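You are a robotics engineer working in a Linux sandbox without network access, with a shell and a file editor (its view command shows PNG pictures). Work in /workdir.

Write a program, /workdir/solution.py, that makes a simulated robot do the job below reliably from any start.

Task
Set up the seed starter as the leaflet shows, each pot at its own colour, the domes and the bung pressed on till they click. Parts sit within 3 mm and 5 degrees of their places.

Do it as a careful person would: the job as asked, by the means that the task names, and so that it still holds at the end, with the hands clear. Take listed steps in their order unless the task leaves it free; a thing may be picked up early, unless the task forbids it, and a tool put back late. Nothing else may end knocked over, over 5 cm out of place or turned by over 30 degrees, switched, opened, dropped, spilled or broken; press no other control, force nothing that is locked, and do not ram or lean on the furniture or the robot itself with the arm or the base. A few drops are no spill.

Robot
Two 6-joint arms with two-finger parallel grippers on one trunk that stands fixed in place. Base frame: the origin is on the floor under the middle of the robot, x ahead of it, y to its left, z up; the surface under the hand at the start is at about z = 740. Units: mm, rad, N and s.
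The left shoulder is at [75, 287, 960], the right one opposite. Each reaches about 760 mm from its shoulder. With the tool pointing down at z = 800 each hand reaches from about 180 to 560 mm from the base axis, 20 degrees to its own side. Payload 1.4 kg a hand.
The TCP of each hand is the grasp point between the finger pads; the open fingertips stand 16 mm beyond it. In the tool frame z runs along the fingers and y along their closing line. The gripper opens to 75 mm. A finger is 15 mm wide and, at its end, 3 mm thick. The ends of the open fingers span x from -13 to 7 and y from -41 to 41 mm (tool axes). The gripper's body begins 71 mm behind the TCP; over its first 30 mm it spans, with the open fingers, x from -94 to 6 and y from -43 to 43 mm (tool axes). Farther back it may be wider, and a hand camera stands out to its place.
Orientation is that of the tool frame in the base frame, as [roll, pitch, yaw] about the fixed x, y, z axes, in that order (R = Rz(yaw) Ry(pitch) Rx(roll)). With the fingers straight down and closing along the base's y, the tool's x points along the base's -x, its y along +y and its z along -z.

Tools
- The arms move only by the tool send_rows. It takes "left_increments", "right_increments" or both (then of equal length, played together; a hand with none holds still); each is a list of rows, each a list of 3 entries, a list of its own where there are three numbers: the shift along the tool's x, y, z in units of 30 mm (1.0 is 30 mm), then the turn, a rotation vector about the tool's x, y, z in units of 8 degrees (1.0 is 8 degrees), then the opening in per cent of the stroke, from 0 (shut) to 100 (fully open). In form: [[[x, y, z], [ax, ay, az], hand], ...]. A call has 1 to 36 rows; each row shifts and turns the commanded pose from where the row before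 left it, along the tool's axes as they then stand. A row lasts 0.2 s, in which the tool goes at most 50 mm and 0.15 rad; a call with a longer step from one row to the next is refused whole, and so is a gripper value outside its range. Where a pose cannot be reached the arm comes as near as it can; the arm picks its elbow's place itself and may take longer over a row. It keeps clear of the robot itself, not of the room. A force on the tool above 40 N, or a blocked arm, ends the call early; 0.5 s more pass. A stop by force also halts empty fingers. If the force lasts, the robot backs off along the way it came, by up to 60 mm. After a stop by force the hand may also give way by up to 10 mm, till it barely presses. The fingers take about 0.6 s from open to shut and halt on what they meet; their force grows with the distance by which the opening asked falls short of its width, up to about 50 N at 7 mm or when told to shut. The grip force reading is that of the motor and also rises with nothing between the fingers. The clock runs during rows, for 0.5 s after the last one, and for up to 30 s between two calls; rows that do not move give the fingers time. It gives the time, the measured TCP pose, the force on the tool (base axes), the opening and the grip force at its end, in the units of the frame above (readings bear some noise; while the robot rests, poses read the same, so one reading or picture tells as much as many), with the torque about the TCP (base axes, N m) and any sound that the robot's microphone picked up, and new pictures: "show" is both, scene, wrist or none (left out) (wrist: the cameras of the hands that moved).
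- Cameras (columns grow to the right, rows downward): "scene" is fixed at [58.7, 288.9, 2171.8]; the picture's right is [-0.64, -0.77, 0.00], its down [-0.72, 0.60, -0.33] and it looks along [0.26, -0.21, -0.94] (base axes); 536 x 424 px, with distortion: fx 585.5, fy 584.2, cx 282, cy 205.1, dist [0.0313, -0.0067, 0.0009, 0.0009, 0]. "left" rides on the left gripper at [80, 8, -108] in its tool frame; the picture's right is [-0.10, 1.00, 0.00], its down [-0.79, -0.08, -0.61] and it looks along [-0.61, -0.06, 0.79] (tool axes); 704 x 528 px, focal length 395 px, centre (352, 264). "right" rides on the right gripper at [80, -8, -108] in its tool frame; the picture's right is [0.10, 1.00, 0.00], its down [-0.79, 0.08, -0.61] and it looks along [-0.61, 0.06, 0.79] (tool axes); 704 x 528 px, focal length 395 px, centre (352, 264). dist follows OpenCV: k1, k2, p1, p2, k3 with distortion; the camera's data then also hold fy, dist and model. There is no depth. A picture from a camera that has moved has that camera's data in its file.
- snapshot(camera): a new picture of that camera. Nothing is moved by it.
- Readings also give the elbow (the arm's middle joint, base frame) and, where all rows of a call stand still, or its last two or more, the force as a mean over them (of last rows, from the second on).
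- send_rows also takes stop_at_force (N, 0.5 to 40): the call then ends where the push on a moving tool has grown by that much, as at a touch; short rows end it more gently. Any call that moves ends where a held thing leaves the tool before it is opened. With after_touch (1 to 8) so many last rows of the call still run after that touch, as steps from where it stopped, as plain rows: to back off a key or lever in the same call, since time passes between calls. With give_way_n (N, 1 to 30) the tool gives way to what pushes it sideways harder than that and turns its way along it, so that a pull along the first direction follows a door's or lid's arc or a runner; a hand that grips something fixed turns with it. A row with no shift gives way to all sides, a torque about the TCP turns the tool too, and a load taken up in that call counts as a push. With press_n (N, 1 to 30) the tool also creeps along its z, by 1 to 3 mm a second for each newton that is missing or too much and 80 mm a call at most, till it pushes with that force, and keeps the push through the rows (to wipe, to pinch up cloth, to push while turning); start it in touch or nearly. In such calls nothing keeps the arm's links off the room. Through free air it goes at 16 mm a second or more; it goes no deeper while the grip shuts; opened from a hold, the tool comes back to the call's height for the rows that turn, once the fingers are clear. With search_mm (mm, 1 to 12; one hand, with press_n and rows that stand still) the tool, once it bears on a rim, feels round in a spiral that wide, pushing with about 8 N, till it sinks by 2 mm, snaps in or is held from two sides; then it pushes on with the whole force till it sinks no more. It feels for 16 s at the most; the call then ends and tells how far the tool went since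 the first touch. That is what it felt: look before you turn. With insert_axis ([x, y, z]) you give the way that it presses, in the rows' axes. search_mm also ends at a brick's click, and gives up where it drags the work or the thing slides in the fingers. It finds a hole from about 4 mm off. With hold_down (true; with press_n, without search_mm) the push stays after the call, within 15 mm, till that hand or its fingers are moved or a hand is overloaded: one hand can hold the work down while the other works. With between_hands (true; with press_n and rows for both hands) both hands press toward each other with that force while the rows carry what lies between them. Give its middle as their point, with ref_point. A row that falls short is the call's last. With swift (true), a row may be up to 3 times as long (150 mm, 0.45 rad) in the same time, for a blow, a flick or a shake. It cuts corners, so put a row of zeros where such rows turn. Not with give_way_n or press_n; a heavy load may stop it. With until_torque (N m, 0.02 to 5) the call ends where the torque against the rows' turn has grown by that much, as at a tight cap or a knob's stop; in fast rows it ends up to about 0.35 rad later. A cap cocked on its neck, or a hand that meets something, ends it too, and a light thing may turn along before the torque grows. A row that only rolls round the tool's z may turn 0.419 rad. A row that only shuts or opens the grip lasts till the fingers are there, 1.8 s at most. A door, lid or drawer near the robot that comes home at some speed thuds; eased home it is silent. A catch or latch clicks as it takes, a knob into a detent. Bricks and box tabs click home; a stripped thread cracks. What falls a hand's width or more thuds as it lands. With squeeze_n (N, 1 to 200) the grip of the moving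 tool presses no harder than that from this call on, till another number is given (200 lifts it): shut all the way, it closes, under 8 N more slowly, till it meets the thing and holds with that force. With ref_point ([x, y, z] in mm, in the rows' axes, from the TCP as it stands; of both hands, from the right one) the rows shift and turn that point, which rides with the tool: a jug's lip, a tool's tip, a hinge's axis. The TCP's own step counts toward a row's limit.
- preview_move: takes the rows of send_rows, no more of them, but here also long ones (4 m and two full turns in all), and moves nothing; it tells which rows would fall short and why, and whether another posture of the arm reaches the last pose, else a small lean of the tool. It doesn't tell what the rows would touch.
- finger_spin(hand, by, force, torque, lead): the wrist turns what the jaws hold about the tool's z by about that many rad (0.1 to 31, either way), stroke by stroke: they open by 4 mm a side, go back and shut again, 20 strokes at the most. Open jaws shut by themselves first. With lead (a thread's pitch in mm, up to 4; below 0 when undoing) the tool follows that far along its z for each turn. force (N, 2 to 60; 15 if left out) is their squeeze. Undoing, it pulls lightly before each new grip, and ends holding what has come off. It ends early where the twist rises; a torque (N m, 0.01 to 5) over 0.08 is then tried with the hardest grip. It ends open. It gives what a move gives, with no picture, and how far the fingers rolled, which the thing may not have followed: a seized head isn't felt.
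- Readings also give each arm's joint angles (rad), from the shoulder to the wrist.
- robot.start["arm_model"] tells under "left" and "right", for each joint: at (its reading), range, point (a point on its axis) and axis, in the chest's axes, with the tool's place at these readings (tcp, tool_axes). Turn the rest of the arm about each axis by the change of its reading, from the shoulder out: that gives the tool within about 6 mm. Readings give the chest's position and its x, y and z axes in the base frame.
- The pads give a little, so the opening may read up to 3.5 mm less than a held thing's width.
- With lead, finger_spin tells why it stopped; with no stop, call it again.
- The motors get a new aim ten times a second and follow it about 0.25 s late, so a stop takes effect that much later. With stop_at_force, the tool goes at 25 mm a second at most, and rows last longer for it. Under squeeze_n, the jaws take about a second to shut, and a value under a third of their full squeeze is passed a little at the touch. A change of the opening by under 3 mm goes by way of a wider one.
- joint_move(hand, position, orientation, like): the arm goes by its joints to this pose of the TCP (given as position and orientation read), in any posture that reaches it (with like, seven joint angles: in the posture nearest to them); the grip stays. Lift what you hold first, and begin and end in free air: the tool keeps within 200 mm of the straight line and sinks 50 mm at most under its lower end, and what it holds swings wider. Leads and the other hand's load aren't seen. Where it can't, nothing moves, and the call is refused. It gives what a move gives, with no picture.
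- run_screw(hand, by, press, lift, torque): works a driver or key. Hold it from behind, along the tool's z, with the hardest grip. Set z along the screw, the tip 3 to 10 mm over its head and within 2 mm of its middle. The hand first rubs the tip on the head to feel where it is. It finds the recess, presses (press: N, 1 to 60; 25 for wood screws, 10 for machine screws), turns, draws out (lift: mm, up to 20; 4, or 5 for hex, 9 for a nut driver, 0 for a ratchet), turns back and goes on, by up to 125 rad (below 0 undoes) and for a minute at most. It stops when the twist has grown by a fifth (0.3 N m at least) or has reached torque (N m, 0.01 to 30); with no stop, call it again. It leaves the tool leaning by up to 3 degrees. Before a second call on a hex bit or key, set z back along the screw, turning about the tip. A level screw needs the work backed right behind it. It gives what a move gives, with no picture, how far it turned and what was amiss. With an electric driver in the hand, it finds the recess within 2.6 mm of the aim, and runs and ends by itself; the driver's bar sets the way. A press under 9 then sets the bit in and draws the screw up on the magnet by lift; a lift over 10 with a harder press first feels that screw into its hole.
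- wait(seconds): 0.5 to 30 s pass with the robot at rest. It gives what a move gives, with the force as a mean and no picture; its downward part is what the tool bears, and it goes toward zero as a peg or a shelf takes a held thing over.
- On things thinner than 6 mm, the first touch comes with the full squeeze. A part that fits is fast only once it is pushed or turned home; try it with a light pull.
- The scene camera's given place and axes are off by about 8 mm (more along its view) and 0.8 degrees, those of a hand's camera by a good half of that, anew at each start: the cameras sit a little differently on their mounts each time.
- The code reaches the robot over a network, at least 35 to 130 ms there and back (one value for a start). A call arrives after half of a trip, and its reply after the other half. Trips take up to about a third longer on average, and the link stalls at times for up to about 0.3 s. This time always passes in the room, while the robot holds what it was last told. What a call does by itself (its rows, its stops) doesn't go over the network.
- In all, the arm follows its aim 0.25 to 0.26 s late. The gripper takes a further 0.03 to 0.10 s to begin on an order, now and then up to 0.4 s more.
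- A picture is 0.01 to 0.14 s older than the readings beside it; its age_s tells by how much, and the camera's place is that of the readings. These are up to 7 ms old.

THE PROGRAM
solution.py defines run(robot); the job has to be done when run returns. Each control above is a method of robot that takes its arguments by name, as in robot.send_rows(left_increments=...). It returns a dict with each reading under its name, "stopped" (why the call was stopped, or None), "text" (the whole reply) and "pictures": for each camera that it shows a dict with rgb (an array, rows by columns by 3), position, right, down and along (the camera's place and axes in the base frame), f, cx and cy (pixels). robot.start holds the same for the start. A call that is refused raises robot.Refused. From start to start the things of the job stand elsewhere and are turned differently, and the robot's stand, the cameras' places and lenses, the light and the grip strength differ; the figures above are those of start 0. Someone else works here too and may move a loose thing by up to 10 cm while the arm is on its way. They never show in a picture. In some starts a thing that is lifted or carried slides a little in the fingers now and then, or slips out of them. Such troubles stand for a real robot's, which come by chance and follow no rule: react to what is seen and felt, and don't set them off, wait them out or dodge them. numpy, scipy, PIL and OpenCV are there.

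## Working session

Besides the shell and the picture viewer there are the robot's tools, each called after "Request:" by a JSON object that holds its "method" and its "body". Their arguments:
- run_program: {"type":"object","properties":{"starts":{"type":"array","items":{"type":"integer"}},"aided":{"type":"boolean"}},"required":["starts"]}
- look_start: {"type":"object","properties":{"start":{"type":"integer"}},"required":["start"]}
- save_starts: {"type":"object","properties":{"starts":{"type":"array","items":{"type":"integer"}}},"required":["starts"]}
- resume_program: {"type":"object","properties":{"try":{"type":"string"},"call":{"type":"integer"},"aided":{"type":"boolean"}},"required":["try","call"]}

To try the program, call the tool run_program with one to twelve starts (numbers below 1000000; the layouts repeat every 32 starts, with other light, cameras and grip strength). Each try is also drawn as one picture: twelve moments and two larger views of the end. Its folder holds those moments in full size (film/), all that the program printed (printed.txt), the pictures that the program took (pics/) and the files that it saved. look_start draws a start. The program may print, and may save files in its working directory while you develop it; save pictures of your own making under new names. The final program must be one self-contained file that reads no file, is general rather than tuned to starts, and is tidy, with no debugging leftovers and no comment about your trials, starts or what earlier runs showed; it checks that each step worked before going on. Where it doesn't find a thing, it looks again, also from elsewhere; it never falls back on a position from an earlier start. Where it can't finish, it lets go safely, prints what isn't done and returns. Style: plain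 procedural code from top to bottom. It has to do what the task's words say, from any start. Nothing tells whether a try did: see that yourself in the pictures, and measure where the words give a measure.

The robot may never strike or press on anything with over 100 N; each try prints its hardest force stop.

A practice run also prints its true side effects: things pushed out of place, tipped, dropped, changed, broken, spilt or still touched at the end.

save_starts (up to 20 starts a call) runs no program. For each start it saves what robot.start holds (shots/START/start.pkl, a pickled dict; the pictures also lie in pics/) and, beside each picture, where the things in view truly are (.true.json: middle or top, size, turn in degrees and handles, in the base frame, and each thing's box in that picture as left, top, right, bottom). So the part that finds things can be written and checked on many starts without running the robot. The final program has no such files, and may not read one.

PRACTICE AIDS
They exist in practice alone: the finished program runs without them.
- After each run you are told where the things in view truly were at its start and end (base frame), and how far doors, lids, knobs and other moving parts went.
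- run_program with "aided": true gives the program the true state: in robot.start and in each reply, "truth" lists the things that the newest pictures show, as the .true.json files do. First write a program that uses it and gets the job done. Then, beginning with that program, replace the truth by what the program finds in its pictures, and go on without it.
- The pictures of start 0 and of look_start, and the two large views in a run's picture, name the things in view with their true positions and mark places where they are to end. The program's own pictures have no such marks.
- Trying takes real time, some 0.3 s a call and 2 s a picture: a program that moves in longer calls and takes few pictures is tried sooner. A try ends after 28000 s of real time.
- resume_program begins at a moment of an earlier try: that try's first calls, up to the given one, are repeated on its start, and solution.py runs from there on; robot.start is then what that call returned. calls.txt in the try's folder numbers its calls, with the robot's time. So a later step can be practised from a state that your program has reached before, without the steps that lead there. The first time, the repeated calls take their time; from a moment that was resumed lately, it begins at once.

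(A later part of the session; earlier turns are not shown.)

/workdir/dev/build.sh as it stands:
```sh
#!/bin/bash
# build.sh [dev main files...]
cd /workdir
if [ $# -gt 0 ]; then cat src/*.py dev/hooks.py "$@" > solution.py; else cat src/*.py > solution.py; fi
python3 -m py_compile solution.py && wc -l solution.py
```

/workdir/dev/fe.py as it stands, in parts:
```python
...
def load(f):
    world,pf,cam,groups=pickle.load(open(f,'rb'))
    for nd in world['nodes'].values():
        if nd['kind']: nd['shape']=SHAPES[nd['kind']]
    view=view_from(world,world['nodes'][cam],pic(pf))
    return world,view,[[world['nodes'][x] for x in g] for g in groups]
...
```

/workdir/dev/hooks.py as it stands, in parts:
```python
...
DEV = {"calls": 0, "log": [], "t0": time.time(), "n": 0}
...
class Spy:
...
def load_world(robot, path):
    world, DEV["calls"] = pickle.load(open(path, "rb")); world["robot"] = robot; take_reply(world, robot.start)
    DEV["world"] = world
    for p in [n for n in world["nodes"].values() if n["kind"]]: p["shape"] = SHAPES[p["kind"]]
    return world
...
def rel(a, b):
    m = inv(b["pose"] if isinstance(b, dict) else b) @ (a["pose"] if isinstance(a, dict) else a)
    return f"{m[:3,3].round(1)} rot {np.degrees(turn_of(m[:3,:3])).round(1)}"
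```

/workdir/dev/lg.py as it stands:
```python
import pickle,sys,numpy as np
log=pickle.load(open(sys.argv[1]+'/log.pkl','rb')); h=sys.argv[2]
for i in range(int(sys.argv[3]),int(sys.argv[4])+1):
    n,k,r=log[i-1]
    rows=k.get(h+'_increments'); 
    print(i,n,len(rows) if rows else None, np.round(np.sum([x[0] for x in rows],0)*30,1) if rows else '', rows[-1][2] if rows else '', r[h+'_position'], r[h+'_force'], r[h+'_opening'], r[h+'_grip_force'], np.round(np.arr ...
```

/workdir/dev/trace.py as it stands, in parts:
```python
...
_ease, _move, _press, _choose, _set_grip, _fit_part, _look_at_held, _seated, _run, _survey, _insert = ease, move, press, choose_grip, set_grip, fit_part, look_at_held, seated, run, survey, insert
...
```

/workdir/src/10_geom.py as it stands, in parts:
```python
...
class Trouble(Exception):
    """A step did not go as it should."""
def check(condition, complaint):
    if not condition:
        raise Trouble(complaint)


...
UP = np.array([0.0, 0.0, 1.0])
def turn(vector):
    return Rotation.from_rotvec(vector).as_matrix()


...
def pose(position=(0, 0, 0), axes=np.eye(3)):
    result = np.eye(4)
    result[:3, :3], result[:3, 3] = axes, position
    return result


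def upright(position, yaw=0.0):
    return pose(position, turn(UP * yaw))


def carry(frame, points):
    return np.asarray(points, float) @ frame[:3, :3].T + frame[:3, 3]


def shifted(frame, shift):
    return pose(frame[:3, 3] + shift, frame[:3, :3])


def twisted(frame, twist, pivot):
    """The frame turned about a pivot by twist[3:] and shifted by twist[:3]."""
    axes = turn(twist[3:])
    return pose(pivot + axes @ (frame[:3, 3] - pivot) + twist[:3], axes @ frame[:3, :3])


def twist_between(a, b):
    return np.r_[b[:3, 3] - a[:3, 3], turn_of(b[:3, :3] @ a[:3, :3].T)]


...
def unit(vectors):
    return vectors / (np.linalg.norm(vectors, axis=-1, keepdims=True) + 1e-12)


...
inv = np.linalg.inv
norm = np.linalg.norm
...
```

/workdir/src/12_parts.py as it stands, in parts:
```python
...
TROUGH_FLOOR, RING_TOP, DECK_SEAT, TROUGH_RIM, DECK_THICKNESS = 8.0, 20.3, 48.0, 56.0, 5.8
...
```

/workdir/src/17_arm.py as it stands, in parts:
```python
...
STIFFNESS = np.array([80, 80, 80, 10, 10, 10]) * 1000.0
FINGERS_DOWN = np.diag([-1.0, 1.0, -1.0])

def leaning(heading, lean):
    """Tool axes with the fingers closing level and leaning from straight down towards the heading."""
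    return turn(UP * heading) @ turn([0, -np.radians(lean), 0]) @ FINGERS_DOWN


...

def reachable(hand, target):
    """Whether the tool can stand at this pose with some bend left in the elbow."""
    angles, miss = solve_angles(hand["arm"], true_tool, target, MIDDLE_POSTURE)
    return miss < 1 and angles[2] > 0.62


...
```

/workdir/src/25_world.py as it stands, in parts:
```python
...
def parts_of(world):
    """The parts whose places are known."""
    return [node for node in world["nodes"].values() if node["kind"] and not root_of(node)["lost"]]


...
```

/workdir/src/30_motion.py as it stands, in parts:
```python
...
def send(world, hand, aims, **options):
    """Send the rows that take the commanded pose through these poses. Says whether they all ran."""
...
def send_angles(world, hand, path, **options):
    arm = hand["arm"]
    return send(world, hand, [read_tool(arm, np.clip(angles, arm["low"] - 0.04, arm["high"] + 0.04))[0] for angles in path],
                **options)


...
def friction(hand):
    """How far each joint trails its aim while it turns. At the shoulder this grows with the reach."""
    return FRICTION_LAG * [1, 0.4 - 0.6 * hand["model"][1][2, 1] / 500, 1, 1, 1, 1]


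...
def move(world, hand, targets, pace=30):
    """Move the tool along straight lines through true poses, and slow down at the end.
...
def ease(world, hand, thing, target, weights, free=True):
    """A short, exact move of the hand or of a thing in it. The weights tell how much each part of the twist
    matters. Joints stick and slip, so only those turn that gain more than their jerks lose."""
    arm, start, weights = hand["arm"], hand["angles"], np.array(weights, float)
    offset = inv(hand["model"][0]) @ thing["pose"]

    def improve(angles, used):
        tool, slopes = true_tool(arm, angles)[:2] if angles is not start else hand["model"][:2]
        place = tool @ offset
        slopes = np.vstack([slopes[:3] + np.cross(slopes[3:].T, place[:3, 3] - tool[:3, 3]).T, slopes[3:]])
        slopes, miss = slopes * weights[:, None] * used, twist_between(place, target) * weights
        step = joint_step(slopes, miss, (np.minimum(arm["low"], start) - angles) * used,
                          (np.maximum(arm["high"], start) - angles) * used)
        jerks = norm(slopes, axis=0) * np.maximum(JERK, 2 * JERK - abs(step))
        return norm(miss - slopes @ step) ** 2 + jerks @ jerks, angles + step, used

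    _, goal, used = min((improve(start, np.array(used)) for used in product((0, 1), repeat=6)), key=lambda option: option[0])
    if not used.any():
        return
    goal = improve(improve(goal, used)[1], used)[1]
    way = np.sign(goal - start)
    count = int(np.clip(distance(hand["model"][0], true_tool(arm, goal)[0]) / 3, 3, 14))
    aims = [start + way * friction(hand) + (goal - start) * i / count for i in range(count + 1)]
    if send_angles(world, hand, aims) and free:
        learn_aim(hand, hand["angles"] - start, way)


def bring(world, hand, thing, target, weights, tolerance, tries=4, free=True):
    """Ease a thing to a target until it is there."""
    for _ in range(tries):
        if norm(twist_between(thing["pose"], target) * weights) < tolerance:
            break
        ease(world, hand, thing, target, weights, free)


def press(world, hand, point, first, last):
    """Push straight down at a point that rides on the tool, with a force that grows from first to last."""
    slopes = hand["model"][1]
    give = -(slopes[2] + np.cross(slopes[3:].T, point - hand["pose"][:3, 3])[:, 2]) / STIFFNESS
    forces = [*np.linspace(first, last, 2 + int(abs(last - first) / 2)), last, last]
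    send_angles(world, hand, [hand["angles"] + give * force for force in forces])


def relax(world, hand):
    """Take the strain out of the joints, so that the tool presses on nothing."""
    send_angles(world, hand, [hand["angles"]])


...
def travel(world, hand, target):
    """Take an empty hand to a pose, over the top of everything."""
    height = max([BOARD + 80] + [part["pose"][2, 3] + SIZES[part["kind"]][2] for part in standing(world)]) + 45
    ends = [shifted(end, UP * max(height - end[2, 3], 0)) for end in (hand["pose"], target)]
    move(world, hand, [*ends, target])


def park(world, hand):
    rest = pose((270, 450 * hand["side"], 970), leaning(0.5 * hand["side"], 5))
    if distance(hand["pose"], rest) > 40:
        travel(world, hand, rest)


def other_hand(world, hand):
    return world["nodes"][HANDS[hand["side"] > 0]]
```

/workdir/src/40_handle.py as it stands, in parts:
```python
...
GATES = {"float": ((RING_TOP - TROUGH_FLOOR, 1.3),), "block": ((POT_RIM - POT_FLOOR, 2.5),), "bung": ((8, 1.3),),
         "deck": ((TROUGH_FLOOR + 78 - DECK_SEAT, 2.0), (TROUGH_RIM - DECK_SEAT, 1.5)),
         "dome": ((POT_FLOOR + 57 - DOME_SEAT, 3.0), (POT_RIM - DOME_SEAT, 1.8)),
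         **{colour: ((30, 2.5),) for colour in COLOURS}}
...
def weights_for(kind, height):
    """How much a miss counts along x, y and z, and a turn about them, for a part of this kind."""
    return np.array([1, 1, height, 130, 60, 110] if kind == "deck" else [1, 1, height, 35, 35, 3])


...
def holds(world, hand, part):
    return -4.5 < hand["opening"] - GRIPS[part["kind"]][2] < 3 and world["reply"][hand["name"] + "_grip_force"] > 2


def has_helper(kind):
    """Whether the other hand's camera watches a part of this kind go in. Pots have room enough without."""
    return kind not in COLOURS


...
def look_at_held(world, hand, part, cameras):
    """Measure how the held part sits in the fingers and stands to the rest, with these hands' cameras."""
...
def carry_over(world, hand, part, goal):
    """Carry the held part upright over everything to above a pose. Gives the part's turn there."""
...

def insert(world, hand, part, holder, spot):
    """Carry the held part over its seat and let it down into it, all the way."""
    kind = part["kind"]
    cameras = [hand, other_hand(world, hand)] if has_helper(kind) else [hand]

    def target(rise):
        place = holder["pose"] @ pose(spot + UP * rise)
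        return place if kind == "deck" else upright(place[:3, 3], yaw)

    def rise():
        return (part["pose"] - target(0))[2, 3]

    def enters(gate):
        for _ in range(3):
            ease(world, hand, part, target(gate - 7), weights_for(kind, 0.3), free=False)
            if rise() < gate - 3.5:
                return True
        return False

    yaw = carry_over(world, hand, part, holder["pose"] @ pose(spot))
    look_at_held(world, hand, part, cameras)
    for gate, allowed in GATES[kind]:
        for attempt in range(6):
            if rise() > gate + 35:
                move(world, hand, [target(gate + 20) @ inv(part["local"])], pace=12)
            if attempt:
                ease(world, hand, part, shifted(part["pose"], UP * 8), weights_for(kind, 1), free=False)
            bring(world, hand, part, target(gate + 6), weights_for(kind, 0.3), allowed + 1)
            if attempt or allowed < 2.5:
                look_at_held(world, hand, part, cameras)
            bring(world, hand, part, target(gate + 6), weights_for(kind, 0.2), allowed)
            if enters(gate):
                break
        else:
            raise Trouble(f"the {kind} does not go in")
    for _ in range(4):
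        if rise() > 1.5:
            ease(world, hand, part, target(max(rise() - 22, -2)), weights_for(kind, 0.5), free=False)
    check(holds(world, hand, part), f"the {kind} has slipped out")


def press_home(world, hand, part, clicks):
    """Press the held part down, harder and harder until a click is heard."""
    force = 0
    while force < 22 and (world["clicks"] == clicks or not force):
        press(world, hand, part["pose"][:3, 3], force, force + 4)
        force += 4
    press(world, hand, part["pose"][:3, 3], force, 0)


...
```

```bash
cd /workdir && python3 - <<'E'
import json,glob
f=sorted(glob.glob('shots/0/pics/*scene*.true.json'))[0]
T=json.load(open(f)); 
for t in (T if isinstance(T,list) else T.get('things',T)): print(t)
E
ls runs | tr '\n' ' '; cat dev/e12.py
```

```text
{'name': 'seed starter trough', 'centre': [559.0, 57.0, 768.0], 'size': [276.0, 126.0, 56.0], 'yaw': -94.0, 'tilt': 0, 'foot_top_z': [740.0, 796.0], 'box': [161, 136, 274, 238]}
{'name': 'water level float', 'centre': [440.0, -189.0, 787.0], 'size': [25.0, 25.0, 78.0], 'yaw': -92.0, 'tilt': 0, 'foot_top_z': [748.0, 826.0], 'box': [317, 152, 327, 169]}
{'name': 'seed starter deck', 'centre': [561.0, 360.0, 762.0], 'size': [262.0, 112.0, 28.0], 'yaw': -89.0, 'tilt': 0, 'foot_top_z': [748.0, 776.0], 'box': [69, 213, 181, 314]}
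{'name': 'purple starter pot', 'centre': [438.0, 268.0, 772.0], 'size': [57.0, 57.0, 48.0], 'yaw': -89.0, 'tilt': 0, 'foot_top_z': [748.0, 796.0], 'box': [171, 261, 195, 285]}
{'name': 'compost block', 'centre': [526.0, -151.0, 782.0], 'size': [41.0, 41.0, 68.0], 'yaw': -92.0, 'tilt': 0, 'foot_top_z': [748.0, 816.0], 'box': [283, 135, 299, 157]}
{'name': 'orange starter pot', 'centre': [436.0, 448.0, 772.0], 'size': [57.0, 57.0, 48.0], 'yaw': -89.0, 'tilt': 0, 'foot_top_z': [748.0, 796.0], 'box': [110, 310, 136, 335]}
{'name': 'compost block', 'centre': [524.0, -236.0, 782.0], 'size': [41.0, 41.0, 68.0], 'yaw': -42.0, 'tilt': 0, 'foot_top_z': [748.0, 816.0], 'box': [308, 116, 324, 138]}
{'name': 'blue starter pot', 'centre': [437.0, 358.0, 772.0], 'size': [57.0, 57.0, 48.0], 'yaw': -89.0, 'tilt': 0, 'foot_top_z': [748.0, 796.0], 'box': [141, 286, 166, 309]}
{'name': 'compost block', 'centre': [521.0, -321.0, 782.0], 'size': [41.0, 41.0, 68.0], 'yaw': 8.0, 'tilt': 0, 'foot_top_z': [748.0, 816.0], 'box': [332, 99, 348, 120]}
{'name': 'seedling dome', 'centre': [614.0, -154.0, 780.0], 'size': [56.0, 56.0, 64.0], 'yaw': -92.0, 'tilt': 0, 'foot_top_z': [748.0, 812.0], 'box': [258, 111, 280, 137]}
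{'name': 'seedling dome', 'centre': [612.0, -239.0, 780.0], 'size': [56.0, 56.0, 64.0], 'yaw': -92.0, 'tilt': 0, 'foot_top_z': [748.0, 812.0], 'box': [284, 94, 305, 120]}
{'name': 'seedling dome', 'centre': [609.0, -324.0, 780.0], 'size': [56.0, 56.0, 64.0], 'yaw': -92.0, 'tilt': 0, 'foot_top_z': [748.0, 812.0], 'box': [308, 76, 329, 102]}
{'name': 'filler bung', 'centre': [438.0, -279.0, 761.0], 'size': [31.0, 31.0, 26.0], 'yaw': -92.0, 'tilt': 0, 'foot_top_z': [748.0, 774.0], 'box': [342, 137, 354, 150]}
002_start1 004_start0 005_start5 006_start5 007_start5 008_start5 009_start5 010_start5 011_start5 012_start5 012_start6 012_start7 013_start5 014_start5 015_start5 016_start5 017_start5 017_start8 018_start5 019_start5 020_start0 020_start1 020_start2 020_start3 def run(robot):
    robot = Spy(robot); world = make_world(robot); rng = np.random.default_rng(1); N = world["nodes"]
    hand = N["right"]; arm = hand["arm"]
    move(world, N["left"], [rest_pose(N["left"])])
    hd = .3; T = pose(arm["points"][0] * [1, 1, 0] + [510 * np.cos(hd), 510 * np.sin(hd), 900], leaning(hd, 20))
    move(world, hand, [T]); qc = hand["angles"].copy()
    def probe():
        out = []
        for s in (1, -1):
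            sg = s * np.array([1, 1, -1, 1, 1, 1])
            send_angles(world, hand, [qc - sg * .07, qc - sg * .07] + [qc - sg * .01 * i for i in range(5, -1, -1)]); out.append(hand["angles"] - qc)
        print("probe centre", (out[0] + out[1]) * 500, "half", (out[0] - out[1]) * 500, "cart", hand["model"][1] @ (out[0] + out[1]) / 2 * [1, 1, 1, 1e3, 1e3, 1e3])
    probe(); probe()
    for rep in range(4):
        for k in range(3):
            send_angles(world, hand, [qc + rng.uniform(-.01, .01, 6) for i in range(30)])
        probe()
    for rep in range(3):
        for k in range(10):
            send_angles(world, hand, [qc + rng.uniform(-.04, .04, 6)])
        probe()
    for k in range(3):
        r = robot.send_rows(right_increments=[[[0, .004, 0], [0, 0, 0], 100]] * 36); print(r["right_position"])
```

```bash
cd /workdir && ls runs/020_start3/*.pkl | tr '\n' ' '; cat > dev/e13.py <<'E'
def run(robot):
    robot = Spy(robot); world = load_world(robot, "/workdir/runs/020_start3/w_at19.pkl"); N = world["nodes"]
    hand = N["left"]; tr = N["trough"]
    hand["grip"] = 0
    T = pose(carry(tr["pose"], [-80, 100, 50]), leaning(-0.3, 25))
    travel(world, hand, T)
    for i in range(6):
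        send(world, hand, [shifted(hand["aim"], [12, 0, 0])] * 2)
        print(hand["pose"][:3, 3], world["reply"]["left_force"])
    park(world, hand)
E
dev/build.sh dev/e13.py
```

```text
runs/020_start3/eases.pkl runs/020_start3/log.pkl runs/020_start3/w_at113.pkl runs/020_start3/w_at136.pkl runs/020_start3/w_at161.pkl runs/020_start3/w_at187.pkl runs/020_start3/w_at19.pkl runs/020_start3/w_at306.pkl runs/020_start3/w_at334.pkl runs/020_start3/w_at365.pkl runs/020_start3/w_at404.pkl runs/020_start3/w_at438.pkl runs/020_start3/w_at52.pkl runs/020_start3/w_at86.pkl runs/020_start3/w_held100.pkl runs/020_start3/w_held125.pkl runs/020_start3/w_held149.pkl runs/020_start3/w_held173.pkl runs/020_start3/w_held198.pkl runs/020_start3/w_held224.pkl runs/020_start3/w_held260.pkl runs/020_start3/w_held292.pkl runs/020_start3/w_held31.pkl runs/020_start3/w_held320.pkl runs/020_start3/w_held345.pkl runs/020_start3/w_held376.pkl runs/020_start3/w_held417.pkl runs/020_start3/w_held449.pkl runs/020_start3/w_held63.pkl 1466 solution.py
```

Request:
{"method": "resume_program", "body": {"try": "020_start3", "call": 19}}

```text
start 3: the program ran to its end; ended at 63 s after 8 calls; force stops 0; side effects: none; picture: runs/021_start3/film.png
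truly, at the start (base frame, mm): seed starter trough middle [554.0, 58.0, 768.0], turned -92.0 degrees; water level float middle [449.0, -191.0, 787.0], turned -87.0 degrees; seed starter deck middle [570.0, 365.0, 762.0], turned -87.0 degrees; purple starter pot middle [451.0, 269.0, 772.0], turned -87.0 degrees; compost block middle [532.0, -146.0, 782.0], turned -87.0 degrees; orange starter pot middle [441.0, 448.0, 772.0], turned -87.0 degrees; compost block middle [537.0, -231.0, 782.0], turned -37.0 degrees; blue starter pot middle [446.0, 358.0, 772.0], turned -87.0 degrees; compost block middle [542.0, -316.0, 782.0], turned 13.0 degrees; seedling dome middle [619.0, -141.0, 780.0], turned -87.0 degrees; seedling dome middle [624.0, -226.0, 780.0], turned -87.0 degrees; seedling dome middle [629.0, -310.0, 780.0], turned -87.0 degrees; filler bung middle [454.0, -281.0, 761.0], turned -87.0 degrees; seed pot board middle [518.0, 362.0, 744.0], turned -87.0 degrees
truly, at the end (base frame, mm): seed starter trough middle [554.0, 58.0, 768.0], turned -92.0 degrees; water level float middle [449.0, -191.0, 787.0], turned -87.0 degrees; seed starter deck middle [570.0, 365.0, 762.0], turned -87.0 degrees; purple starter pot middle [451.0, 269.0, 772.0], turned -87.0 degrees; compost block middle [532.0, -146.0, 782.0], turned -87.0 degrees; orange starter pot middle [441.0, 448.0, 772.0], turned -87.0 degrees; compost block middle [537.0, -231.0, 782.0], turned -37.0 degrees; blue starter pot middle [446.0, 358.0, 772.0], turned -87.0 degrees; compost block middle [542.0, -316.0, 782.0], turned 13.0 degrees; seedling dome middle [619.0, -141.0, 780.0], turned -87.0 degrees; seedling dome middle [624.0, -226.0, 780.0], turned -87.0 degrees; seedling dome middle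 [629.0, -310.0, 780.0], turned -87.0 degrees; filler bung middle [454.0, -281.0, 761.0], turned -87.0 degrees; orange t-shirt middle [271.0, 611.0, 751.0], its own corners (two of the hem, then the upper outer ends) [[390.0, 635.0, 753.0], [388.0, 570.0, 749.0], [302.0, 541.0, 749.0], [303.0, 684.0, 751.0]], the middle of its top edge [396.0, 614.0, 748.0], 27% lying open; seed pot board middle [518.0, 362.0, 744.0], turned -87.0 degrees; seed dome board middle [537.0, -231.0, 747.0], turned -87.0 degrees
[479.  161.2 787.9] [-5.7, 1.6, 2.9]
[479.3 161.6 789.1] [-8.0, 2.4, 4.5]
[479.4 161.8 789.7] [-11.1, 1.7, 9.4]
[479.9 162.3 790.4] [-13.5, 1.0, 9.4]
[480.  162.3 791.3] [-14.3, 1.9, 11.3]
[480.3 162.4 792.2] [-16.5, 1.7, 12.4]
```

```bash
cd /workdir && cp -r src /tmp/src_backup2 && python3 - <<'E'
import re
def sub(f,a,b,c=1):
    s=open(f).read(); assert a in s,(f,a); open(f,'w').write(s.replace(a,b,c))
m='src/30_motion.py'
sub(m,'''    arm, start, weights = hand["arm"], hand["angles"], np.array(weights, float)
''','''    arm, start = hand["arm"], hand["angles"]
''')
sub(m,'''        slopes = np.vstack([slopes[:3] + np.cross(slopes[3:].T, place[:3, 3] - tool[:3, 3]).T, slopes[3:]])
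        slopes, miss = slopes * weights[:, None] * used, twist_between(place, target) * weights
''','''        slopes = weights @ slopes_at(tool, slopes, place[:3, 3]) * used
        miss = weights @ twist_between(place, target)
''')
sub(m,'norm(twist_between(thing["pose"], target) * weights) < tolerance','norm(weights @ twist_between(thing["pose"], target)) < tolerance')
sub(m,'''    slopes = hand["model"][1]
    give = -(slopes[2] + np.cross(slopes[3:].T, point - hand["pose"][:3, 3])[:, 2]) / STIFFNESS
''','''    give = -slopes_at(*hand["model"][:2], point)[2] / STIFFNESS
''')
sub(m,'''def relax(world, hand):''','''def lower(world, hand, point, depth):
    """Lower a point that rides on the tool by the shoulder alone, so that no other joint jerks it aside."""
    fall = -SHOULDER / slopes_at(*hand["model"][:2], point)[2, 1]
    start = hand["angles"] + np.sign(fall) * friction(hand)
    send_angles(world, hand, [start + fall * step for step in np.linspace(0, depth, 2 + int(depth / 2))])


def feel_round(world, hand, point, centre, radius):
    """Bear down lightly on a point that rides on the tool, and let the wrist circle it about a centre."""
    slopes = slopes_at(*hand["model"][:2], point)
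    start = hand["angles"] - 2.5 * slopes[2] / STIFFNESS - np.sign(slopes[2]) * SHOULDER * friction(hand)
    sweep = np.linalg.pinv(slopes[:2] * [0, 0, 0, 1, 1, 0])
    miss = (centre - point)[:2]
    spots = [miss + unit(miss) * radius * part for part in (0, 0.3, 0.6)]
    for i in range(24):
        spots.append(miss + turn(UP * 0.7 * i)[:2, :2] @ unit(miss) * radius * (0.7 + 0.3 * min(i / 9, 1)))
    send_angles(world, hand, [start + sweep @ spot for spot in [*spots, miss, miss]])


def relax(world, hand):''')
a='src/17_arm.py'
sub(a,'''def reachable(''','''def slopes_at(tool, slopes, point):
    """The twist of a point that rides on the tool for a turn of each joint."""
    return np.vstack([slopes[:3] + np.cross(slopes[3:].T, point - tool[:3, 3]).T, slopes[3:]])


def reachable(''')
sub(a,'FINGERS_DOWN =','SHOULDER = np.eye(6)[1]\nFINGERS_DOWN =')
h='src/40_handle.py'
sub(h,'''    return np.array([1, 1, height, 130, 60, 110] if kind == "deck" else [1, 1, height, 35, 35, 3])''','''    return np.diag([1, 1, height, 130, 60, 110] if kind == "deck" else [1, 1, height, 35, 35, 3])''')
s=open(h).read()
i=s.index('def insert('); j=s.index('def press_home(')
s=s[:i]+'''def insert(world, hand, part, holder, spot):
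    """Carry the held part over its seat and let it down into it, all the way."""
    kind = part["kind"]
    cameras = [hand, other_hand(world, hand)] if has_helper(kind) else [hand]

    def target(rise):
        place = holder["pose"] @ pose(spot + UP * rise)
        return place if kind == "deck" else upright(place[:3, 3], yaw)

    def rise():
        return (part["pose"] - target(0))[2, 3]

    def line_up(gate, tolerance):
        """Set the part a little over the gate, on the arc along which the shoulder will lower it."""
        arc = slopes_at(*hand["model"][:2], target(gate)[:3, 3])[:, 1]
        weights = weights_for(kind, 0.22) @ (np.eye(6) - np.outer(arc / arc[2] - np.eye(6)[2], np.eye(6)[2]))
        bring(world, hand, part, twisted(target(gate - 1), 8 * arc / arc[2], target(gate)[:3, 3]), weights, tolerance)

    def enters(gate):
        lower(world, hand, part["pose"][:3, 3], max(rise() - gate, 0) + 5)
        for radius in (5, 8):
            if rise() > gate - 3:
                feel_round(world, hand, part["pose"][:3, 3], target(0)[:3, 3], radius)
        return rise() < gate - 3

    yaw = carry_over(world, hand, part, holder["pose"] @ pose(spot))
    look_at_held(world, hand, part, cameras)
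    for gate, allowed in GATES[kind]:
        for attempt in range(4):
            if rise() > gate + 35:
                move(world, hand, [target(gate + 20) @ inv(part["local"])], pace=12)
            if attempt:
                ease(world, hand, part, shifted(part["pose"], UP * 8), weights_for(kind, 1), free=False)
            line_up(gate, allowed + 1)
            if attempt or allowed < 2.5:
                look_at_held(world, hand, part, cameras)
            line_up(gate, allowed)
            if enters(gate):
                break
        else:
            raise Trouble(f"the {kind} does not go in")
    for _ in range(4):
        if rise() > 1.5:
            ease(world, hand, part, target(max(rise() - 22, -2)), weights_for(kind, 0.5), free=False)
    check(holds(world, hand, part), f"the {kind} has slipped out")


'''+s[j:]
open(h,'w').write(s)
E
cat >> dev/trace.py <<'E'
_lower, _feel_round = lower, feel_round
def _held(world, hand): return [p for p in parts_of(world) if p["parent"] is hand][0]
def lower(world, hand, point, depth):
    q = hand["angles"].copy(); p = point.copy(); _lower(world, hand, point, depth)
    print(f" {DEV['calls']} lower {depth:.1f} moved {_held(world, hand)['pose'][:3,3] - p} dq {(hand['angles'] - q) * 1000} F {world['reply'][hand['name']+'_force']}")
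def feel_round(world, hand, point, centre, radius):
    p = point.copy(); _feel_round(world, hand, point, centre, radius)
    print(f" {DEV['calls']} feel {radius} {p - centre} -> {_held(world, hand)['pose'][:3,3] - centre} F {world['reply'][hand['name']+'_force']}")
E
cat > dev/e14.py <<'E'
def run(robot):
    robot = Spy(robot); world = load_world(robot, "/workdir/runs/020_start2/w_held61.pkl"); N = world["nodes"]
    hand, part, holder, spot = N["left"], N["deck"], N["trough"], np.array([0, 0, DECK_SEAT])
    for bias in ([0, 0], [0, 0], [0, 0], [2, 0], [-2, 0], [0, 2], [0, -2], [2, 2]):
        print("#### bias", bias); c = DEV["calls"]
        try: _insert(world, hand, part, holder, spot + [*bias, 0])
        except Trouble as t: print("trouble", t)
        print("#### calls", DEV["calls"] - c, rel(part, holder["pose"] @ pose(spot)))
        for h in (12, 24, 36, 50): ease(world, hand, part, holder["pose"] @ pose(spot + UP * h), weights_for("deck", .5), free=False)
E
dev/build.sh dev/trace.py dev/e14.py
```

```text
1541 solution.py
```

Request:
{"method": "resume_program", "body": {"try": "020_start2", "call": 61}}

```text
start 2: the program ran to its end; ended at 411 s after 156 calls; force stops 0; side effects: seed deck is still touched; picture: runs/022_start2/film.png
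truly, at the start (base frame, mm): seed starter trough middle [549.0, 70.0, 768.0], turned -91.0 degrees; water level float middle [450.0, -185.0, 787.0], turned -90.0 degrees; seed starter deck middle [597.0, 387.0, 762.0], turned -86.0 degrees; purple starter pot middle [480.0, 289.0, 772.0], turned -86.0 degrees; compost block middle [535.0, -145.0, 782.0], turned -90.0 degrees; orange starter pot middle [467.0, 468.0, 772.0], turned -86.0 degrees; compost block middle [535.0, -230.0, 782.0], turned -40.0 degrees; blue starter pot middle [474.0, 379.0, 772.0], turned -86.0 degrees; compost block middle [535.0, -315.0, 782.0], turned 10.0 degrees; seedling dome middle [623.0, -145.0, 780.0], turned -90.0 degrees; seedling dome middle [623.0, -230.0, 780.0], turned -90.0 degrees; seedling dome middle [623.0, -315.0, 780.0], turned -90.0 degrees; filler bung middle [450.0, -275.0, 761.0], turned -90.0 degrees; orange t-shirt middle [271.0, 611.0, 751.0], its own corners (two of the hem, then the upper outer ends) [[390.0, 635.0, 753.0], [388.0, 570.0, 749.0], [302.0, 541.0, 749.0], [303.0, 684.0, 751.0]], the middle of its top edge [396.0, 614.0, 748.0], 27% lying open; seed pot board middle [545.0, 384.0, 744.0], turned -86.0 degrees
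truly, at the end (base frame, mm): seed starter trough middle [549.0, 70.0, 768.0], turned -91.0 degrees; water level float middle [567.0, -36.0, 787.0], turned -78.0 degrees; seed starter deck middle [543.0, 72.0, 844.0], turned -91.0 degrees; purple starter pot middle [480.0, 289.0, 772.0], turned -86.0 degrees; orange starter pot middle [467.0, 468.0, 772.0], turned -86.0 degrees; blue starter pot middle [474.0, 379.0, 772.0], turned -86.0 degrees; compost block middle [535.0, -315.0, 782.0], turned 10.0 degrees; seedling dome middle [623.0, -145.0, 780.0], turned -90.0 degrees; seedling dome middle [623.0, -230.0, 780.0], turned -90.0 degrees; seedling dome middle [623.0, -315.0, 780.0], turned -90.0 degrees; seed starter leaflet middle [806.0, 8.0, 873.0], turned -89.0 degrees; seed dome board middle [535.0, -230.0, 747.0], turned -90.0 degrees; seed pot board middle [545.0, 384.0, 744.0], turned -86.0 degrees
7/432/0.4
  fit v194_right 0.6s trough:0.91/154/0.7 float:0.62/41/0.5 deck:0.72/232/0.8
  held deck change [ 0.2 -0.1  0.2] [-1.5 -2.1 -0.1] open 15.6
 195 ease deck [-2.3 -0.9 20.8] -> [ 1.8 -1.4  0.2] [-0.7 -3.9  0.1] ++--++ F [-0.3, 0.0, 1.1]
 196 ease deck [ 1.8 -1.4  0.2] -> [-5.9  2.8 -7.7] [ 0.3 -2.  -0.2] .-++.- F [-2.4, 2.0, -0.6]
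 197 ease deck [-5.9  2.8 -7.7] -> [ 4.8 -2.2  9.4] [-1.2 -5.1 -0.1] .-+-.. F [3.3, -2.7, -2.1]
 198 ease deck [ 4.8 -2.2  9.4] -> [-2.7  2.2 -7. ] [ 0.3 -2.4 -0.1] .+-++. F [1.1, -0.4, -1.0]
  fit v199_left 0.4s trough:0.98/54/1.4 deck:0.85/432/0.0
  fit v200_right 0.9s trough:0.92/146/0.2 orange:0.08/23/0.3 float:0.55/21/0.2 deck:0.64/237/0.2
  held deck change [-0.  0.  0.] [ 0.  -0.  -0.1] open 15.6
 201 ease deck [-3.2  3.7 -7.2] -> [-3.   1.6 -3.7] [-0.2 -2.6 -0.2] .-+--. F [0.6, 0.2, -1.3]
 202 ease deck [-3.   1.6 -3.7] -> [-1.8  1.3 -2.5] [-0.3 -3.  -0.2] .-+-.. F [4.8, -1.7, -2.3]
 203 lower 9.5 moved [ -3.9   1.5 -15.9] dq [ 0.6 30.1  0.1  1.1  0.1  0. ] F [-2.0, 1.1, -1.4]
 204 ease deck [-6.1  3.1 11.5] -> [-0.5 -0.5 -6.4] [ 0.2 -1.8  0.1] .+--++ F [-4.2, 3.2, -1.3]
 205 ease deck [-0.5 -0.5 -6.4] -> [-5.1  1.5 -5.1] [ 0.5 -1.  -0.2] .-++-- F [1.4, -0.9, -2.1]
 206 ease deck [-5.1  1.5 -5.1] -> [ 7.9 -3.4 15.8] [-1.1 -4.3 -0. ] ----.. F [5.7, -2.6, -0.8]
 207 ease deck [ 7.9 -3.4 15.8] -> [ -7.4   2.3 -12.6] [ 1.   0.  -0.2] ++-+.. F [-4.5, 2.7, -0.4]
  fit v208_left 0.7s trough:1.00/140/0.5 float:0.24/37/0.9 deck:0.88/390/0.2
  fit v209_right 0.9s trough:0.94/154/0.3 purple:0.58/51/0.4 float:0.16/24/0.3 deck:0.70/204/1.1
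  held deck change [-0.1  0.2  0. ] [1.3 1.4 0.1] open 15.6
 210 ease deck [ -5.    2.1 -10.1] -> [-2.   1.6 -5.2] [0.8 0.3 0.1] --+--- F [6.3, -3.3, -0.7]
 211 ease deck [-2.   1.6 -5.2] -> [-5.1 -0.1 -4.3] [ 0.4  0.7 -0.1] +-+--. F [-0.3, 0.7, -2.4]
 212 ease deck [-5.1 -0.1 -4.3] -> [ 0.3 -1.   2.2] [-0.2 -0.6  0. ] --+-+. F [-8.1, 3.6, -2.2]
 213 lower 14.2 moved [ -5.1   1.2 -17.1] dq [  2.   24.2  16.  -10.1   0.3   1.5] F [-1.4, 0.3, -1.2]
#### calls 22 [-0.6  1.   0.1] rot [ 0.1  0.1 -0. ]
 214 ease! deck [ -0.6   1.1 -11.9] -> [-0.8  0.4 -8.5] [ 0.1 -0.1 -0.1] +-++.. F [2.4, -1.7, -3.3]
 215 ease! deck [ -0.8   0.4 -20.5] -> [-3.1  0.9 -1.8] [ 0.  -0.4 -0.2] .--++. F [5.7, -3.6, -2.3]
 216 ease! deck [ -3.1   0.9 -13.8] -> [-2.6  2.4 -5.8] [ 0.2 -0.9 -0. ] .-+.+. F [-3.8, 2.5, -2.7]
 217 ease! deck [ -2.6   2.4 -19.8] -> [-6.5  1.1 -6.8] [ 0.  -1.  -0.3] +-++-. F [5.0, -1.6, -0.6]
```

```bash
cd /workdir && grep -v "fit v" runs/022_start2/printed.txt | cut -c1-150 | head -120
```

```text
#### bias [0, 0]
 62 move left [536.  68. 868.] err [-2.2  2.4 -4.3] [0.6 0.7 0.1] elb 0.74
  held deck change [ 0. -0.  0.] [-0.  -0.1  0.1] open 15.6
 65 ease deck [-4.4  4.4 12.5] -> [-1.2  2.8 -4.5] [0.8 1.5 0.1] -+.--. F [-6.4, 2.6, -2.0]
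 66 ease deck [-1.2  2.8 -4.5] -> [ 1.8  0.2 -2. ] [-0.   0.9 -0. ] .-.--. F [4.1, -2.1, -2.4]
  held deck change [ 0.  0. -0.] [-0.  -0.   0.1] open 15.6
 69 lower 9.7 moved [ -3.5   2.2 -12. ] dq [ 0.  17.3 10.7 -3.7  1.6 -0.2] F [-3.9, 1.2, -1.6]
 70 ease deck [-2.9  1.7 15.6] -> [-1.3  1.3 -3.2] [0.1 0.7 0. ] .-+-.. F [6.2, -3.8, -1.9]
  held deck change [-0.1 -0.   0. ] [-0.   0.1  0.1] open 15.6
 73 lower 8.4 moved [-2.2  0.9 -6.7] dq [ 0.7  9.3  7.2 -5.   0.3 -1.6] F [-4.5, 2.5, 0.3]
 74 ease! deck [-1.5  0.4  6.7] -> [0.6 0.4 2.2] [-0.   0.5  0. ] .+--.. F [0.1, -1.0, 0.6]
#### calls 13 [0.6 0.4 0.2] rot [-0.   0.5  0. ]
 75 ease! deck [  0.6   0.4 -11.8] -> [ 0.1  0.8 -4.8] [-0.   0.4 -0.1] .-.+.- F [6.6, -3.3, -1.4]
 76 ease! deck [  0.1   0.8 -16.8] -> [-2.6  2.2 -7.9] [0.1 0.9 0. ] .--+.+ F [-1.4, 0.5, -2.5]
 77 ease! deck [ -2.6   2.3 -19.9] -> [-2.4  2.  -3.2] [ 0.3 -0.1  0. ] +-.++. F [3.2, -1.3, -2.0]
 78 ease! deck [ -2.5   2.  -17.2] -> [-0.5  1.1 -1.4] [ 0.1 -0.  -0.1] .+-+-- F [-4.9, 1.9, -2.9]
#### bias [0, 0]
 79 move left [536.  68. 879.] err [-1.4  0.6 -3.8] [0.4 0.4 0.2] elb 0.69
  held deck change [ 0. -0. -0.] [-0.1 -0.   0.1] open 15.6
 82 ease deck [-3.6  2.5 24.5] -> [ 1.8 -1.1  8.5] [-0.3 -0.5  0. ] .-+--- F [4.8, -3.2, 0.4]
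  held deck change [ 0. -0. -0.] [ 0.  -0.   0.1] open 15.6
 85 lower 18.8 moved [ -4.1   2.5 -19.6] dq [-0.1 35.   4.1 -2.9  2.   0.1] F [2.7, -0.7, -0.8]
 86 ease deck [-3.   1.9 17.3] -> [0.3 0.8 2.4] [0.1 0.1 0.2] .-+-.. F [1.0, -0.7, -0.1]
  held deck change [-0.1  0.1  0.1] [-0.   0.1  0. ] open 15.6
 89 lower 14.7 moved [ -3.    1.8 -16.3] dq [ 0.5 29.7  3.7 -9.2  1.7 -2.9] F [-1.8, 1.2, 0.6]
#### calls 11 [-1.   0.8  1.3] rot [ 0.4  0.6 -0. ]
 90 ease! deck [ -1.    0.8 -10.7] -> [-0.7  0.8 -9. ] [ 0.4  0.4 -0. ] .-+-.. F [-0.9, -0.3, -2.5]
 91 ease! deck [ -0.7   0.8 -21. ] -> [-2.5  1.9 -9.7] [0.3 0.3 0. ] .-++.. F [2.5, -1.1, -1.6]
 92 ease! deck [ -2.5   2.  -21.7] -> [-1.9  0.7 -7.9] [ 0.1  0.7 -0.1] .+-+-. F [-2.6, 1.2, -2.1]
 93 ease! deck [ -1.9   0.7 -21.9] -> [ -3.6   3.2 -10.4] [ 0.2  0.1 -0. ] .-+.+- F [1.8, -1.8, -2.3]
#### bias [0, 0]
 94 move left [536.  68. 870.] err [-0.4 -0.1 -1.7] [ 0.1 -0.2 -0.1] elb 0.75
  held deck change [ 0.1 -0.1 -0. ] [-0.1 -0.1  0. ] open 15.6
 97 ease deck [-2.3  1.6 17.2] -> [-1.1  0.3 -3.4] [ 0.1 -0.3 -0.1] .-+-.- F [2.6, -1.5, -1.0]
  held deck change [0.  0.1 0. ] [-0. -0.  0.] open 15.6
 100 lower 8.5 moved [ -2.9   2.  -11.8] dq [-1.  18.9  6.6 -3.5  0.3 -0.2] F [-1.4, 1.5, -0.9]
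 101 ease deck [-4.1  3.  14.7] -> [-3.7  2.1 -5.5] [ 0.8  1.6 -0. ] .++--. F [-0.6, -0.1, -1.1]
 102 ease deck [-3.7  2.1 -5.5] -> [-0.1  0.7 -4.2] [0.4 0.8 0.2] ...-.+ F [-0.7, 0.7, -1.9]
  held deck change [-0. -0.  0.] [0.  0.1 0. ] open 15.6
 105 ease deck [-0.9 -0.1 -4.4] -> [-0.1 -0.1 -3.8] [0.5 0.7 0. ] .-+-+. F [4.4, -2.9, -2.4]
 106 ease deck [-0.1 -0.1 -3.8] -> [ 0.4 -0.6 -1.1] [0.4 0.7 0. ] .+-+.. F [-0.3, 0.5, -2.4]
 107 lower 10.9 moved [-1.7  0.3 -7.1] dq [ 1.1 17.6 -8.3  4.8  0.4 -0.3] F [-0.3, 0.6, -0.1]
 108 feel 5 [ 1.  -1.4  6.9] -> [-0.9 -0.6  0.3] F [5.0, -2.2, 1.5]
#### calls 15 [-0.9 -0.7  0.3] rot [ 0.6  1.3 -0. ]
 109 ease! deck [ -0.9  -0.6 -11.7] -> [ 0.2  0.7 -3.2] [0.3 1.  0.1] ---+-. F [1.4, -1.1, -1.9]
 110 ease! deck [  0.2   0.7 -15.2] -> [-1.6  0.7 -2.8] [0.  1.1 0.1] .--+-. F [6.8, -4.5, -2.0]
 111 ease! deck [ -1.7   0.7 -14.8] -> [-2.8  0.2 -4.2] [ 0.1  0.8 -0.4] +--+.- F [2.9, -1.6, -2.6]
 112 ease! deck [ -2.8   0.3 -18.2] -> [-1.4  0.6 -2.8] [ 0.1 -0.3 -0.1] +--+++ F [8.3, -3.4, -1.8]
#### bias [2, 0]
 113 move left [538.  68. 877.] err [0.5 0.7 1.1] [-0.   0.1  0.1] elb 0.64
  held deck change [ 0. -0.  0.] [-0.5 -0.5 -0. ] open 15.6
 116 ease deck [-2.7  0.6 27.2] -> [ 1.7 -1.4  9.4] [-0.5 -1.2 -0.1] +-+-+. F [0.1, 0.7, 0.6]
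  held deck change [-0.  0.  0.] [ 0.  0. -0.] open 15.6
 119 ease deck [ 2.2 -1.4  9.9] -> [-0.3 -0.3 -4.7] [ 0.2  0.2 -0. ] .+.-.. F [-4.4, 2.0, -0.7]
 120 lower 7.3 moved [-1.3  1.4 -8.2] dq [-1.1 12.9  5.1 -4.8 -0.1 -1.7] F [-7.1, 4.2, -1.7]
 121 ease deck [-2.   1.3 17.1] -> [ 0.5 -0.3  2.3] [-0.  -0.1  0.2] .-+-.+ F [1.9, -1.8, 0.0]
  held deck change [-0.   0.1  0. ] [-0.  0. -0.] open 15.6
 124 lower 14.3 moved [ -0.2   0.  -10.2] dq [ 0.9 23.8 -7.6 -5.7  2.   0.2] F [3.0, -1.0, 2.9]
 125 feel 5 [ 2.8 -1.6  7.1] -> [ 3.4 -1.4  2.8] F [0.1, -0.3, 3.2]
 126 ease! deck [ 3.4 -1.4  4.8] -> [ 4.4 -0.3  5.3] [0.1 0.1 0.1] -+-+-- F [-0.2, -0.4, 2.0]
 127 ease! deck [ 4.4 -0.3  5.3] -> [ 4.4 -1.   5.7] [0.2 0.4 0.1] .+-+.. F [0.4, 0.8, 1.3]
 128 ease! deck [ 4.4 -1.   5.7] -> [ 4.5 -1.   5.4] [0.2 0.2 0.1] .-+-.. F [0.6, -0.8, 1.0]
 129 ease! deck [ 4.5 -1.   5.4] -> [ 4.4 -0.6  5.3] [0.1 0.2 0.1] .-+--. F [1.1, -1.1, 0.6]
#### calls 17 [ 6.4 -0.6  3.3] rot [0.1 0.2 0.1]
 130 ease! deck [ 6.4 -0.6 -8.7] -> [-0.8 -1.1 -7.6] [ 0.4  1.6 -0.3] +.-+-. F [0.1, -0.5, -2.8]
 131 ease! deck [ -0.8  -1.1 -19.6] -> [-2.6  1.1 -6.1] [0.7 1.4 0.2] .-.+++ F [10.1, -5.2, -1.1]
 132 ease! deck [ -2.6   1.1 -18.1] -> [ -4.3   1.6 -11. ] [ 0.8  1.5 -0.1] .--+.- F [3.6, -1.8, -3.4]
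 133 ease! deck [ -4.3   1.6 -25. ] -> [ -4.4   2.3 -10.6] [ 0.5  0.8 -0.1] .-++.. F [-0.7, 1.5, -2.6]
#### bias [-2, 0]
 134 move left [534.  68. 869.] err [-1.6  1.1 -4.7] [ 0.3  0.5 -0.2] elb 0.71
  held deck change [ 0.3 -0.1  0.1] [-0.2 -4.3 -0.1] open 15.6
 137 ease deck [-3.3  3.3 14.6] -> [-0.6 -0.5  0.2] [-0.2 -0.5  0. ] -+-+-+ F [-1.1, -0.2, -0.4]
  held deck change [-0.1  0.   0. ] [ 0.   0.1 -0. ] open 15.6
 140 ease deck [-0.4 -2.1  0.2] -> [ 0.9 -0.4 -1.9] [ 0.1 -0.4 -0.2] -+-+.+ F [-0.8, 0.7, -0.8]
 141 lower 10.1 moved [ -3.3   0.6 -14.6] dq [  2.1  33.6 -11.6   5.2   0.5  -0.5] F [0.6, -0.7, -0.6]
 142 ease deck [-2.8  0.4 13.5] -> [-0.7  0.6 -0.2] [ 0.1 -0.1  0.2] --+-.+ F [-2.8, 1.2, -1.2]
  held deck change [0. 0. 0.] [0. 0. 0.] open 15.6
 145 ease deck [-2.9  0.  -0.2] -> [ 1.5 -1.3  1.8] [-0.1 -0.8  0. ] .+-.+- F [-2.3, 2.1, -1.5]
 146 ease deck [ 1.5 -1.3  1.8] -> [-1.6 -0.6  1.8] [ 0.2 -0.2 -0.1] +-++.. F [-0.8, 0.0, -1.0]
 147 ease deck [-1.6 -0.6  1.8] -> [ 1.3 -0.7  2. ] [-0.1 -0.7  0.1] -..-.. F [-1.9, 0.9, -1.4]
 148 lower 14.0 moved [ -2.3   1.  -11.8] dq [ 0.6 19.2  6.8 -8.6  0.1 -0.1] F [3.5, -2.1, -0.3]
 149 feel 5 [ 1.3 -0.9  5.2] -> [ 0.3 -1.6 -0.5] F [-0.8, 0.6, 1.5]
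#### calls 16 [-1.7 -1.6 -0.5] rot [ 0.  -0.3 -0.2]
 150 ease! deck [ -1.7  -1.5 -12.5] -> [-0.1  0.6 -6. ] [-0.2 -0.7  0. ] --+-.. F [-0.5, -0.3, -4.0]
 151 ease! deck [ -0.1   0.6 -18. ] -> [-2.1  0.5 -7.1] [ 0.1 -0.2 -0. ] ++-+.. F [4.6, -2.7, -1.9]
 152 ease! deck [ -2.2   0.5 -19.1] -> [-1.8  0.4 -5.5] [ 0.1 -0.1 -0. ] .+-+.. F [-0.6, 0.7, -1.7]
 153 ease! deck [ -1.8   0.4 -19.5] -> [-1.8  1.4  1.3] [-0.2 -1.5  0.1] .-+++. F [-5.6, 2.9, -2.1]
#### bias [0, 2]
 154 move left [537.  69. 881.] err [-4.9  2.3 -7.3] [-0.5 -1.7 -0.4] elb 0.56
  held deck change [ 0.  -0.   0.1] [0.2 0.4 0. ] open 15.6
 157 ease deck [-7.7  2.2 23.3] -> [0.8 0.3 2.8] [ 0.2 -1.3 -0. ] .++-++ F [1.5, -0.2, -0.6]
  held deck change [-0.  0.  0.] [-0.  0.  0.] open 15.6
 160 lower 14.9 moved [ -0.5  -0.3 -12.5] dq [  1.2  33.8 -19.    2.3  -0.5  -1.3] F [0.1, 0.7, -0.7]
 161 feel 5 [ 1.9 -1.5 35.3] -> [-6.8  1.9 12.8] F [4.1, -2.0, -1.6]
 162 ease deck [-9.1  3.  -2.2] -> [ 2.9 -1.  -1.8] [-0.4  0.  -0. ] --+--. F [1.4, -0.8, -1.3]
 163 ease deck [ 2.9 -1.  -1.8] -> [-0.3  0.2 -1.2] [-0.   0.7 -0.1] ..-+.. F [1.8, -1.3, -1.4]
  held deck change [-0.1  0.1  0. ] [-0.   0.1 -0. ] open 15.6
 166 lower 10.6 moved [-0.   0.1 -7.5] dq [  0.9  33.6 -38.4  17.6   1.6   0.4] F [-4.0, 1.8, -0.5]
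 167 feel 5 [ 1.1 -1.3  6.1] -> [ 0.5 -2.6 -0.4] F [-1.0, 0.1, 0.6]
#### calls 14 [ 0.5 -0.6 -0.4] rot [ 0.1  1.3 -0.1]
 168 ease! deck [  0.5  -0.6 -12.4] -> [ 1.  -1.2  5.3] [-0.3  0.7 -0.2] .--+.. F [1.6, 0.6, -2.0]
 169 ease! deck [ 1.  -1.2 -6.7] -> [ 1.5 -1.5  2.6] [-0.3  0.2 -0.2] +--++. F [-3.8, 2.6, -2.4]
 170 ease! deck [ 1.5 -1.5 -9.4] -> [ 0.   1.6 -0.6] [ 0.1  0.1 -0.1] .-+++- F [6.4, -3.6, -2.9]
 171 ease! deck [  0.    1.6 -14.6] -> [ 2.2 -1.8 10.1] [-0.7 -1.6 -0.3] +--+.+ F [0.4, 0.8, -0.7]
#### bias [0, -2]
 172 move left [537.  65. 890.] err [-8.4  5.5 -9.3] [-0.1 -0.2 -0.3] elb 0.45
  held deck change [ 0.1 -0.1  0.2] [ 0.1 -1.2  0.1] open 15.6
 175 move left [538.  65. 864.] err [-5.9  3.5 -7.1] [-0.2 -0.9 -0. ] elb 0.45
 176 ease deck [-7.4  4.3  6.1] -> [ 0.7  0.8 -1.4] [-0.2 -1.1 -0.1] .+--.- F [-0.1, -0.1, -0.5]
  held deck change [0. 0. 0.] [-0. -0. -0.] open 15.6
 179 lower 10.8 moved [-14.1   6.7 -27.6] dq [ 0.4 45.  13.2 26.5  1.5  0.2] F [-1.0, 0.5, -0.7]
 180 ease deck [-14.8   8.3   1.2] -> [-1.2  0.1 -1.9] [ 0.1  0.2 -0.1] .-+--. F [2.2, -1.8, 0.6]
  held deck change [-0.1 -0.   0.1] [-0.2  0.8 -0. ] open 15.6
 183 ease deck [-3.8  1.5 -2.8] -> [ 7.1 -2.7  7.5] [-0.7 -1.1  0.1] .+-+++ F [-2.1, 0.9, -0.8]
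 184 ease deck [ 7.1 -2.7  7.5] -> [ 2.4 -0.3  6.2] [-0.3 -0.1  0.1] .-+-.. F [6.3, -2.9, -2.0]
 185 ease deck [ 2.4 -0.3  6.2] -> [ 1.   0.9 -0.4] [-0.   0.5  0.2] .+.... F [-2.7, 2.2, 0.5]
 186 lower 11.6 moved [ -3.2   0.7 -12. ] dq [ 2.  26.8 -8.5  4.3  2.3  0.1] F [-0.8, 0.0, -0.5]
 187 ease! deck [0.  0.5 4.6] -> [ 1.1 -0.4  2.8] [0.1 1.1 0. ] .+-+-. F [-1.1, 0.2, 1.0]
#### calls 16 [ 1.1 -2.4  0.8] rot [0.1 1.1 0. ]
 188 ease! deck [  1.1  -2.4 -11.2] -> [-1.2  2.2 -9.6] [0.6 1.7 0.2] --+++- F [-3.1, 2.1, -1.3]
```

```bash
cd /workdir && grep -l "probe centre" runs/*/printed.txt | xargs tail -n 20 | cut -c1-200; python3 dev/lg.py runs/022_start2 left 1 1 2>&1 | tail -1; python3 - <<'E'
import pickle
log=pickle.load(open('/workdir/runs/020_start0/log.pkl','rb'))
print(log[270][1]); print(log[270][2]['text'])
E
```

```text
probe centre [-0.4  5.7 -1.6  1.6  0.7  0.9] half [ -4.2 -22.6  11.3 -12.1  -4.2  -2.7] cart [-0.3 -0.4 -2.4 -2.   5.3 -1.4]
probe centre [-0.1  3.4 -2.5  1.9  0.9  2. ] half [ -3.6 -21.7  15.  -13.8  -3.9  -6.7] cart [-0.1 -0.1 -1.  -1.1  2.6 -2.3]
probe centre [-1.3  2.2 -0.1 -0.3 -2.5  1.1] half [ -4.6 -18.6   5.6  -7.7  -6.5  -2.9] cart [ 0.  -0.2 -1.   2.   2.5 -1.6]
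probe centre [-1.6  2.2  7.  -3.  -4.9 -1.4] half [ -5.8 -17.4   3.6  -6.9  -8.7  -5.4] cart [-1.1 -0.4 -3.   2.1  7.3  1.3]
probe centre [-2.4  5.2 -1.6  1.3 -3.5 -0.2] half [ -7.1 -21.4  12.1 -11.3 -12.4  -5.1] cart [-0.1 -0.7 -2.1  1.6  5.6 -1. ]
probe centre [-1.4  4.3  1.5 -0.8 -0.  -3.1] half [ -5.9 -19.9   8.7  -9.3  -9.   -7.1] cart [-0.2 -0.9 -2.5 -2.5  4.6  1.5]
probe centre [-2.6  6.3 -2.7  0.8 -5.1 -0.4] half [ -6.3 -18.1   8.2  -7.7  -9.   -4.8] cart [ 0.2 -0.5 -2.3  3.1  5.6 -0.6]
probe centre [ -3.4  14.7 -13.2   9.8  -5.8   0.7] half [ -5.6 -20.7   7.8 -10.8  -9.8  -6.3] cart [-0.  -0.8 -3.7  2.1 12.5 -2.2]
probe centre [-3.3 11.  -7.2  8.4 -6.8 -0.6] half [ -6.7 -19.5   8.4  -9.8  -9.2  -4.3] cart [-0.9 -0.9 -3.6  2.3 13.5 -0.6]
[545.5, -148.0, 897.9]
[545.1, -146.0, 898.6]
[544.4, -143.7, 899.5]
FileNotFoundError: [Errno 2] No such file or directory: 'runs/022_start2/log.pkl'
{'hand': 'right', 'position': [555.8, 154.6, 872.8], 'like': [0.745, 1.204, 0.0, 0.578, 0.496, 1.59, 0.014], 'orientation': [-3.138, 0.864, -2.415]}
time_s: 511.6
left_position: [468.4, 233.3, 989.6]
left_orientation: [-3.093, 0.442, 2.049]
left_force: [-0.4, 0.0, -0.6]
left_wrist_torque: [0.0, -0.01, 0.0]
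left_opening: 61.6
left_grip_force: 0.1
left_joint angles: [0.087, 0.463, 0.0, 1.21, 1.264, 1.175, -0.974]
left_elbow: [197.0, 288.1, 1196.2]
right_position: [555.9, 154.2, 873.2]
right_orientation: [-3.138, 0.864, -2.417]
right_force: [0.0, 0.5, -0.2]
right_wrist_torque: [0.01, 0.02, 0.0]
right_opening: 14.0
right_grip_force: 50.4
right_joint angles: [0.745, 1.203, 0.0, 0.578, 0.497, 1.59, 0.014]
right_elbow: [256.1, -119.0, 1054.8]
chest position: [-0.0, -0.0, 960.0]
chest axes: [[1.0, 0.0, 0.0], [0.0, 1.0, 0.0], [0.0, 0.0, 1.0]]
stops so far: 1
```

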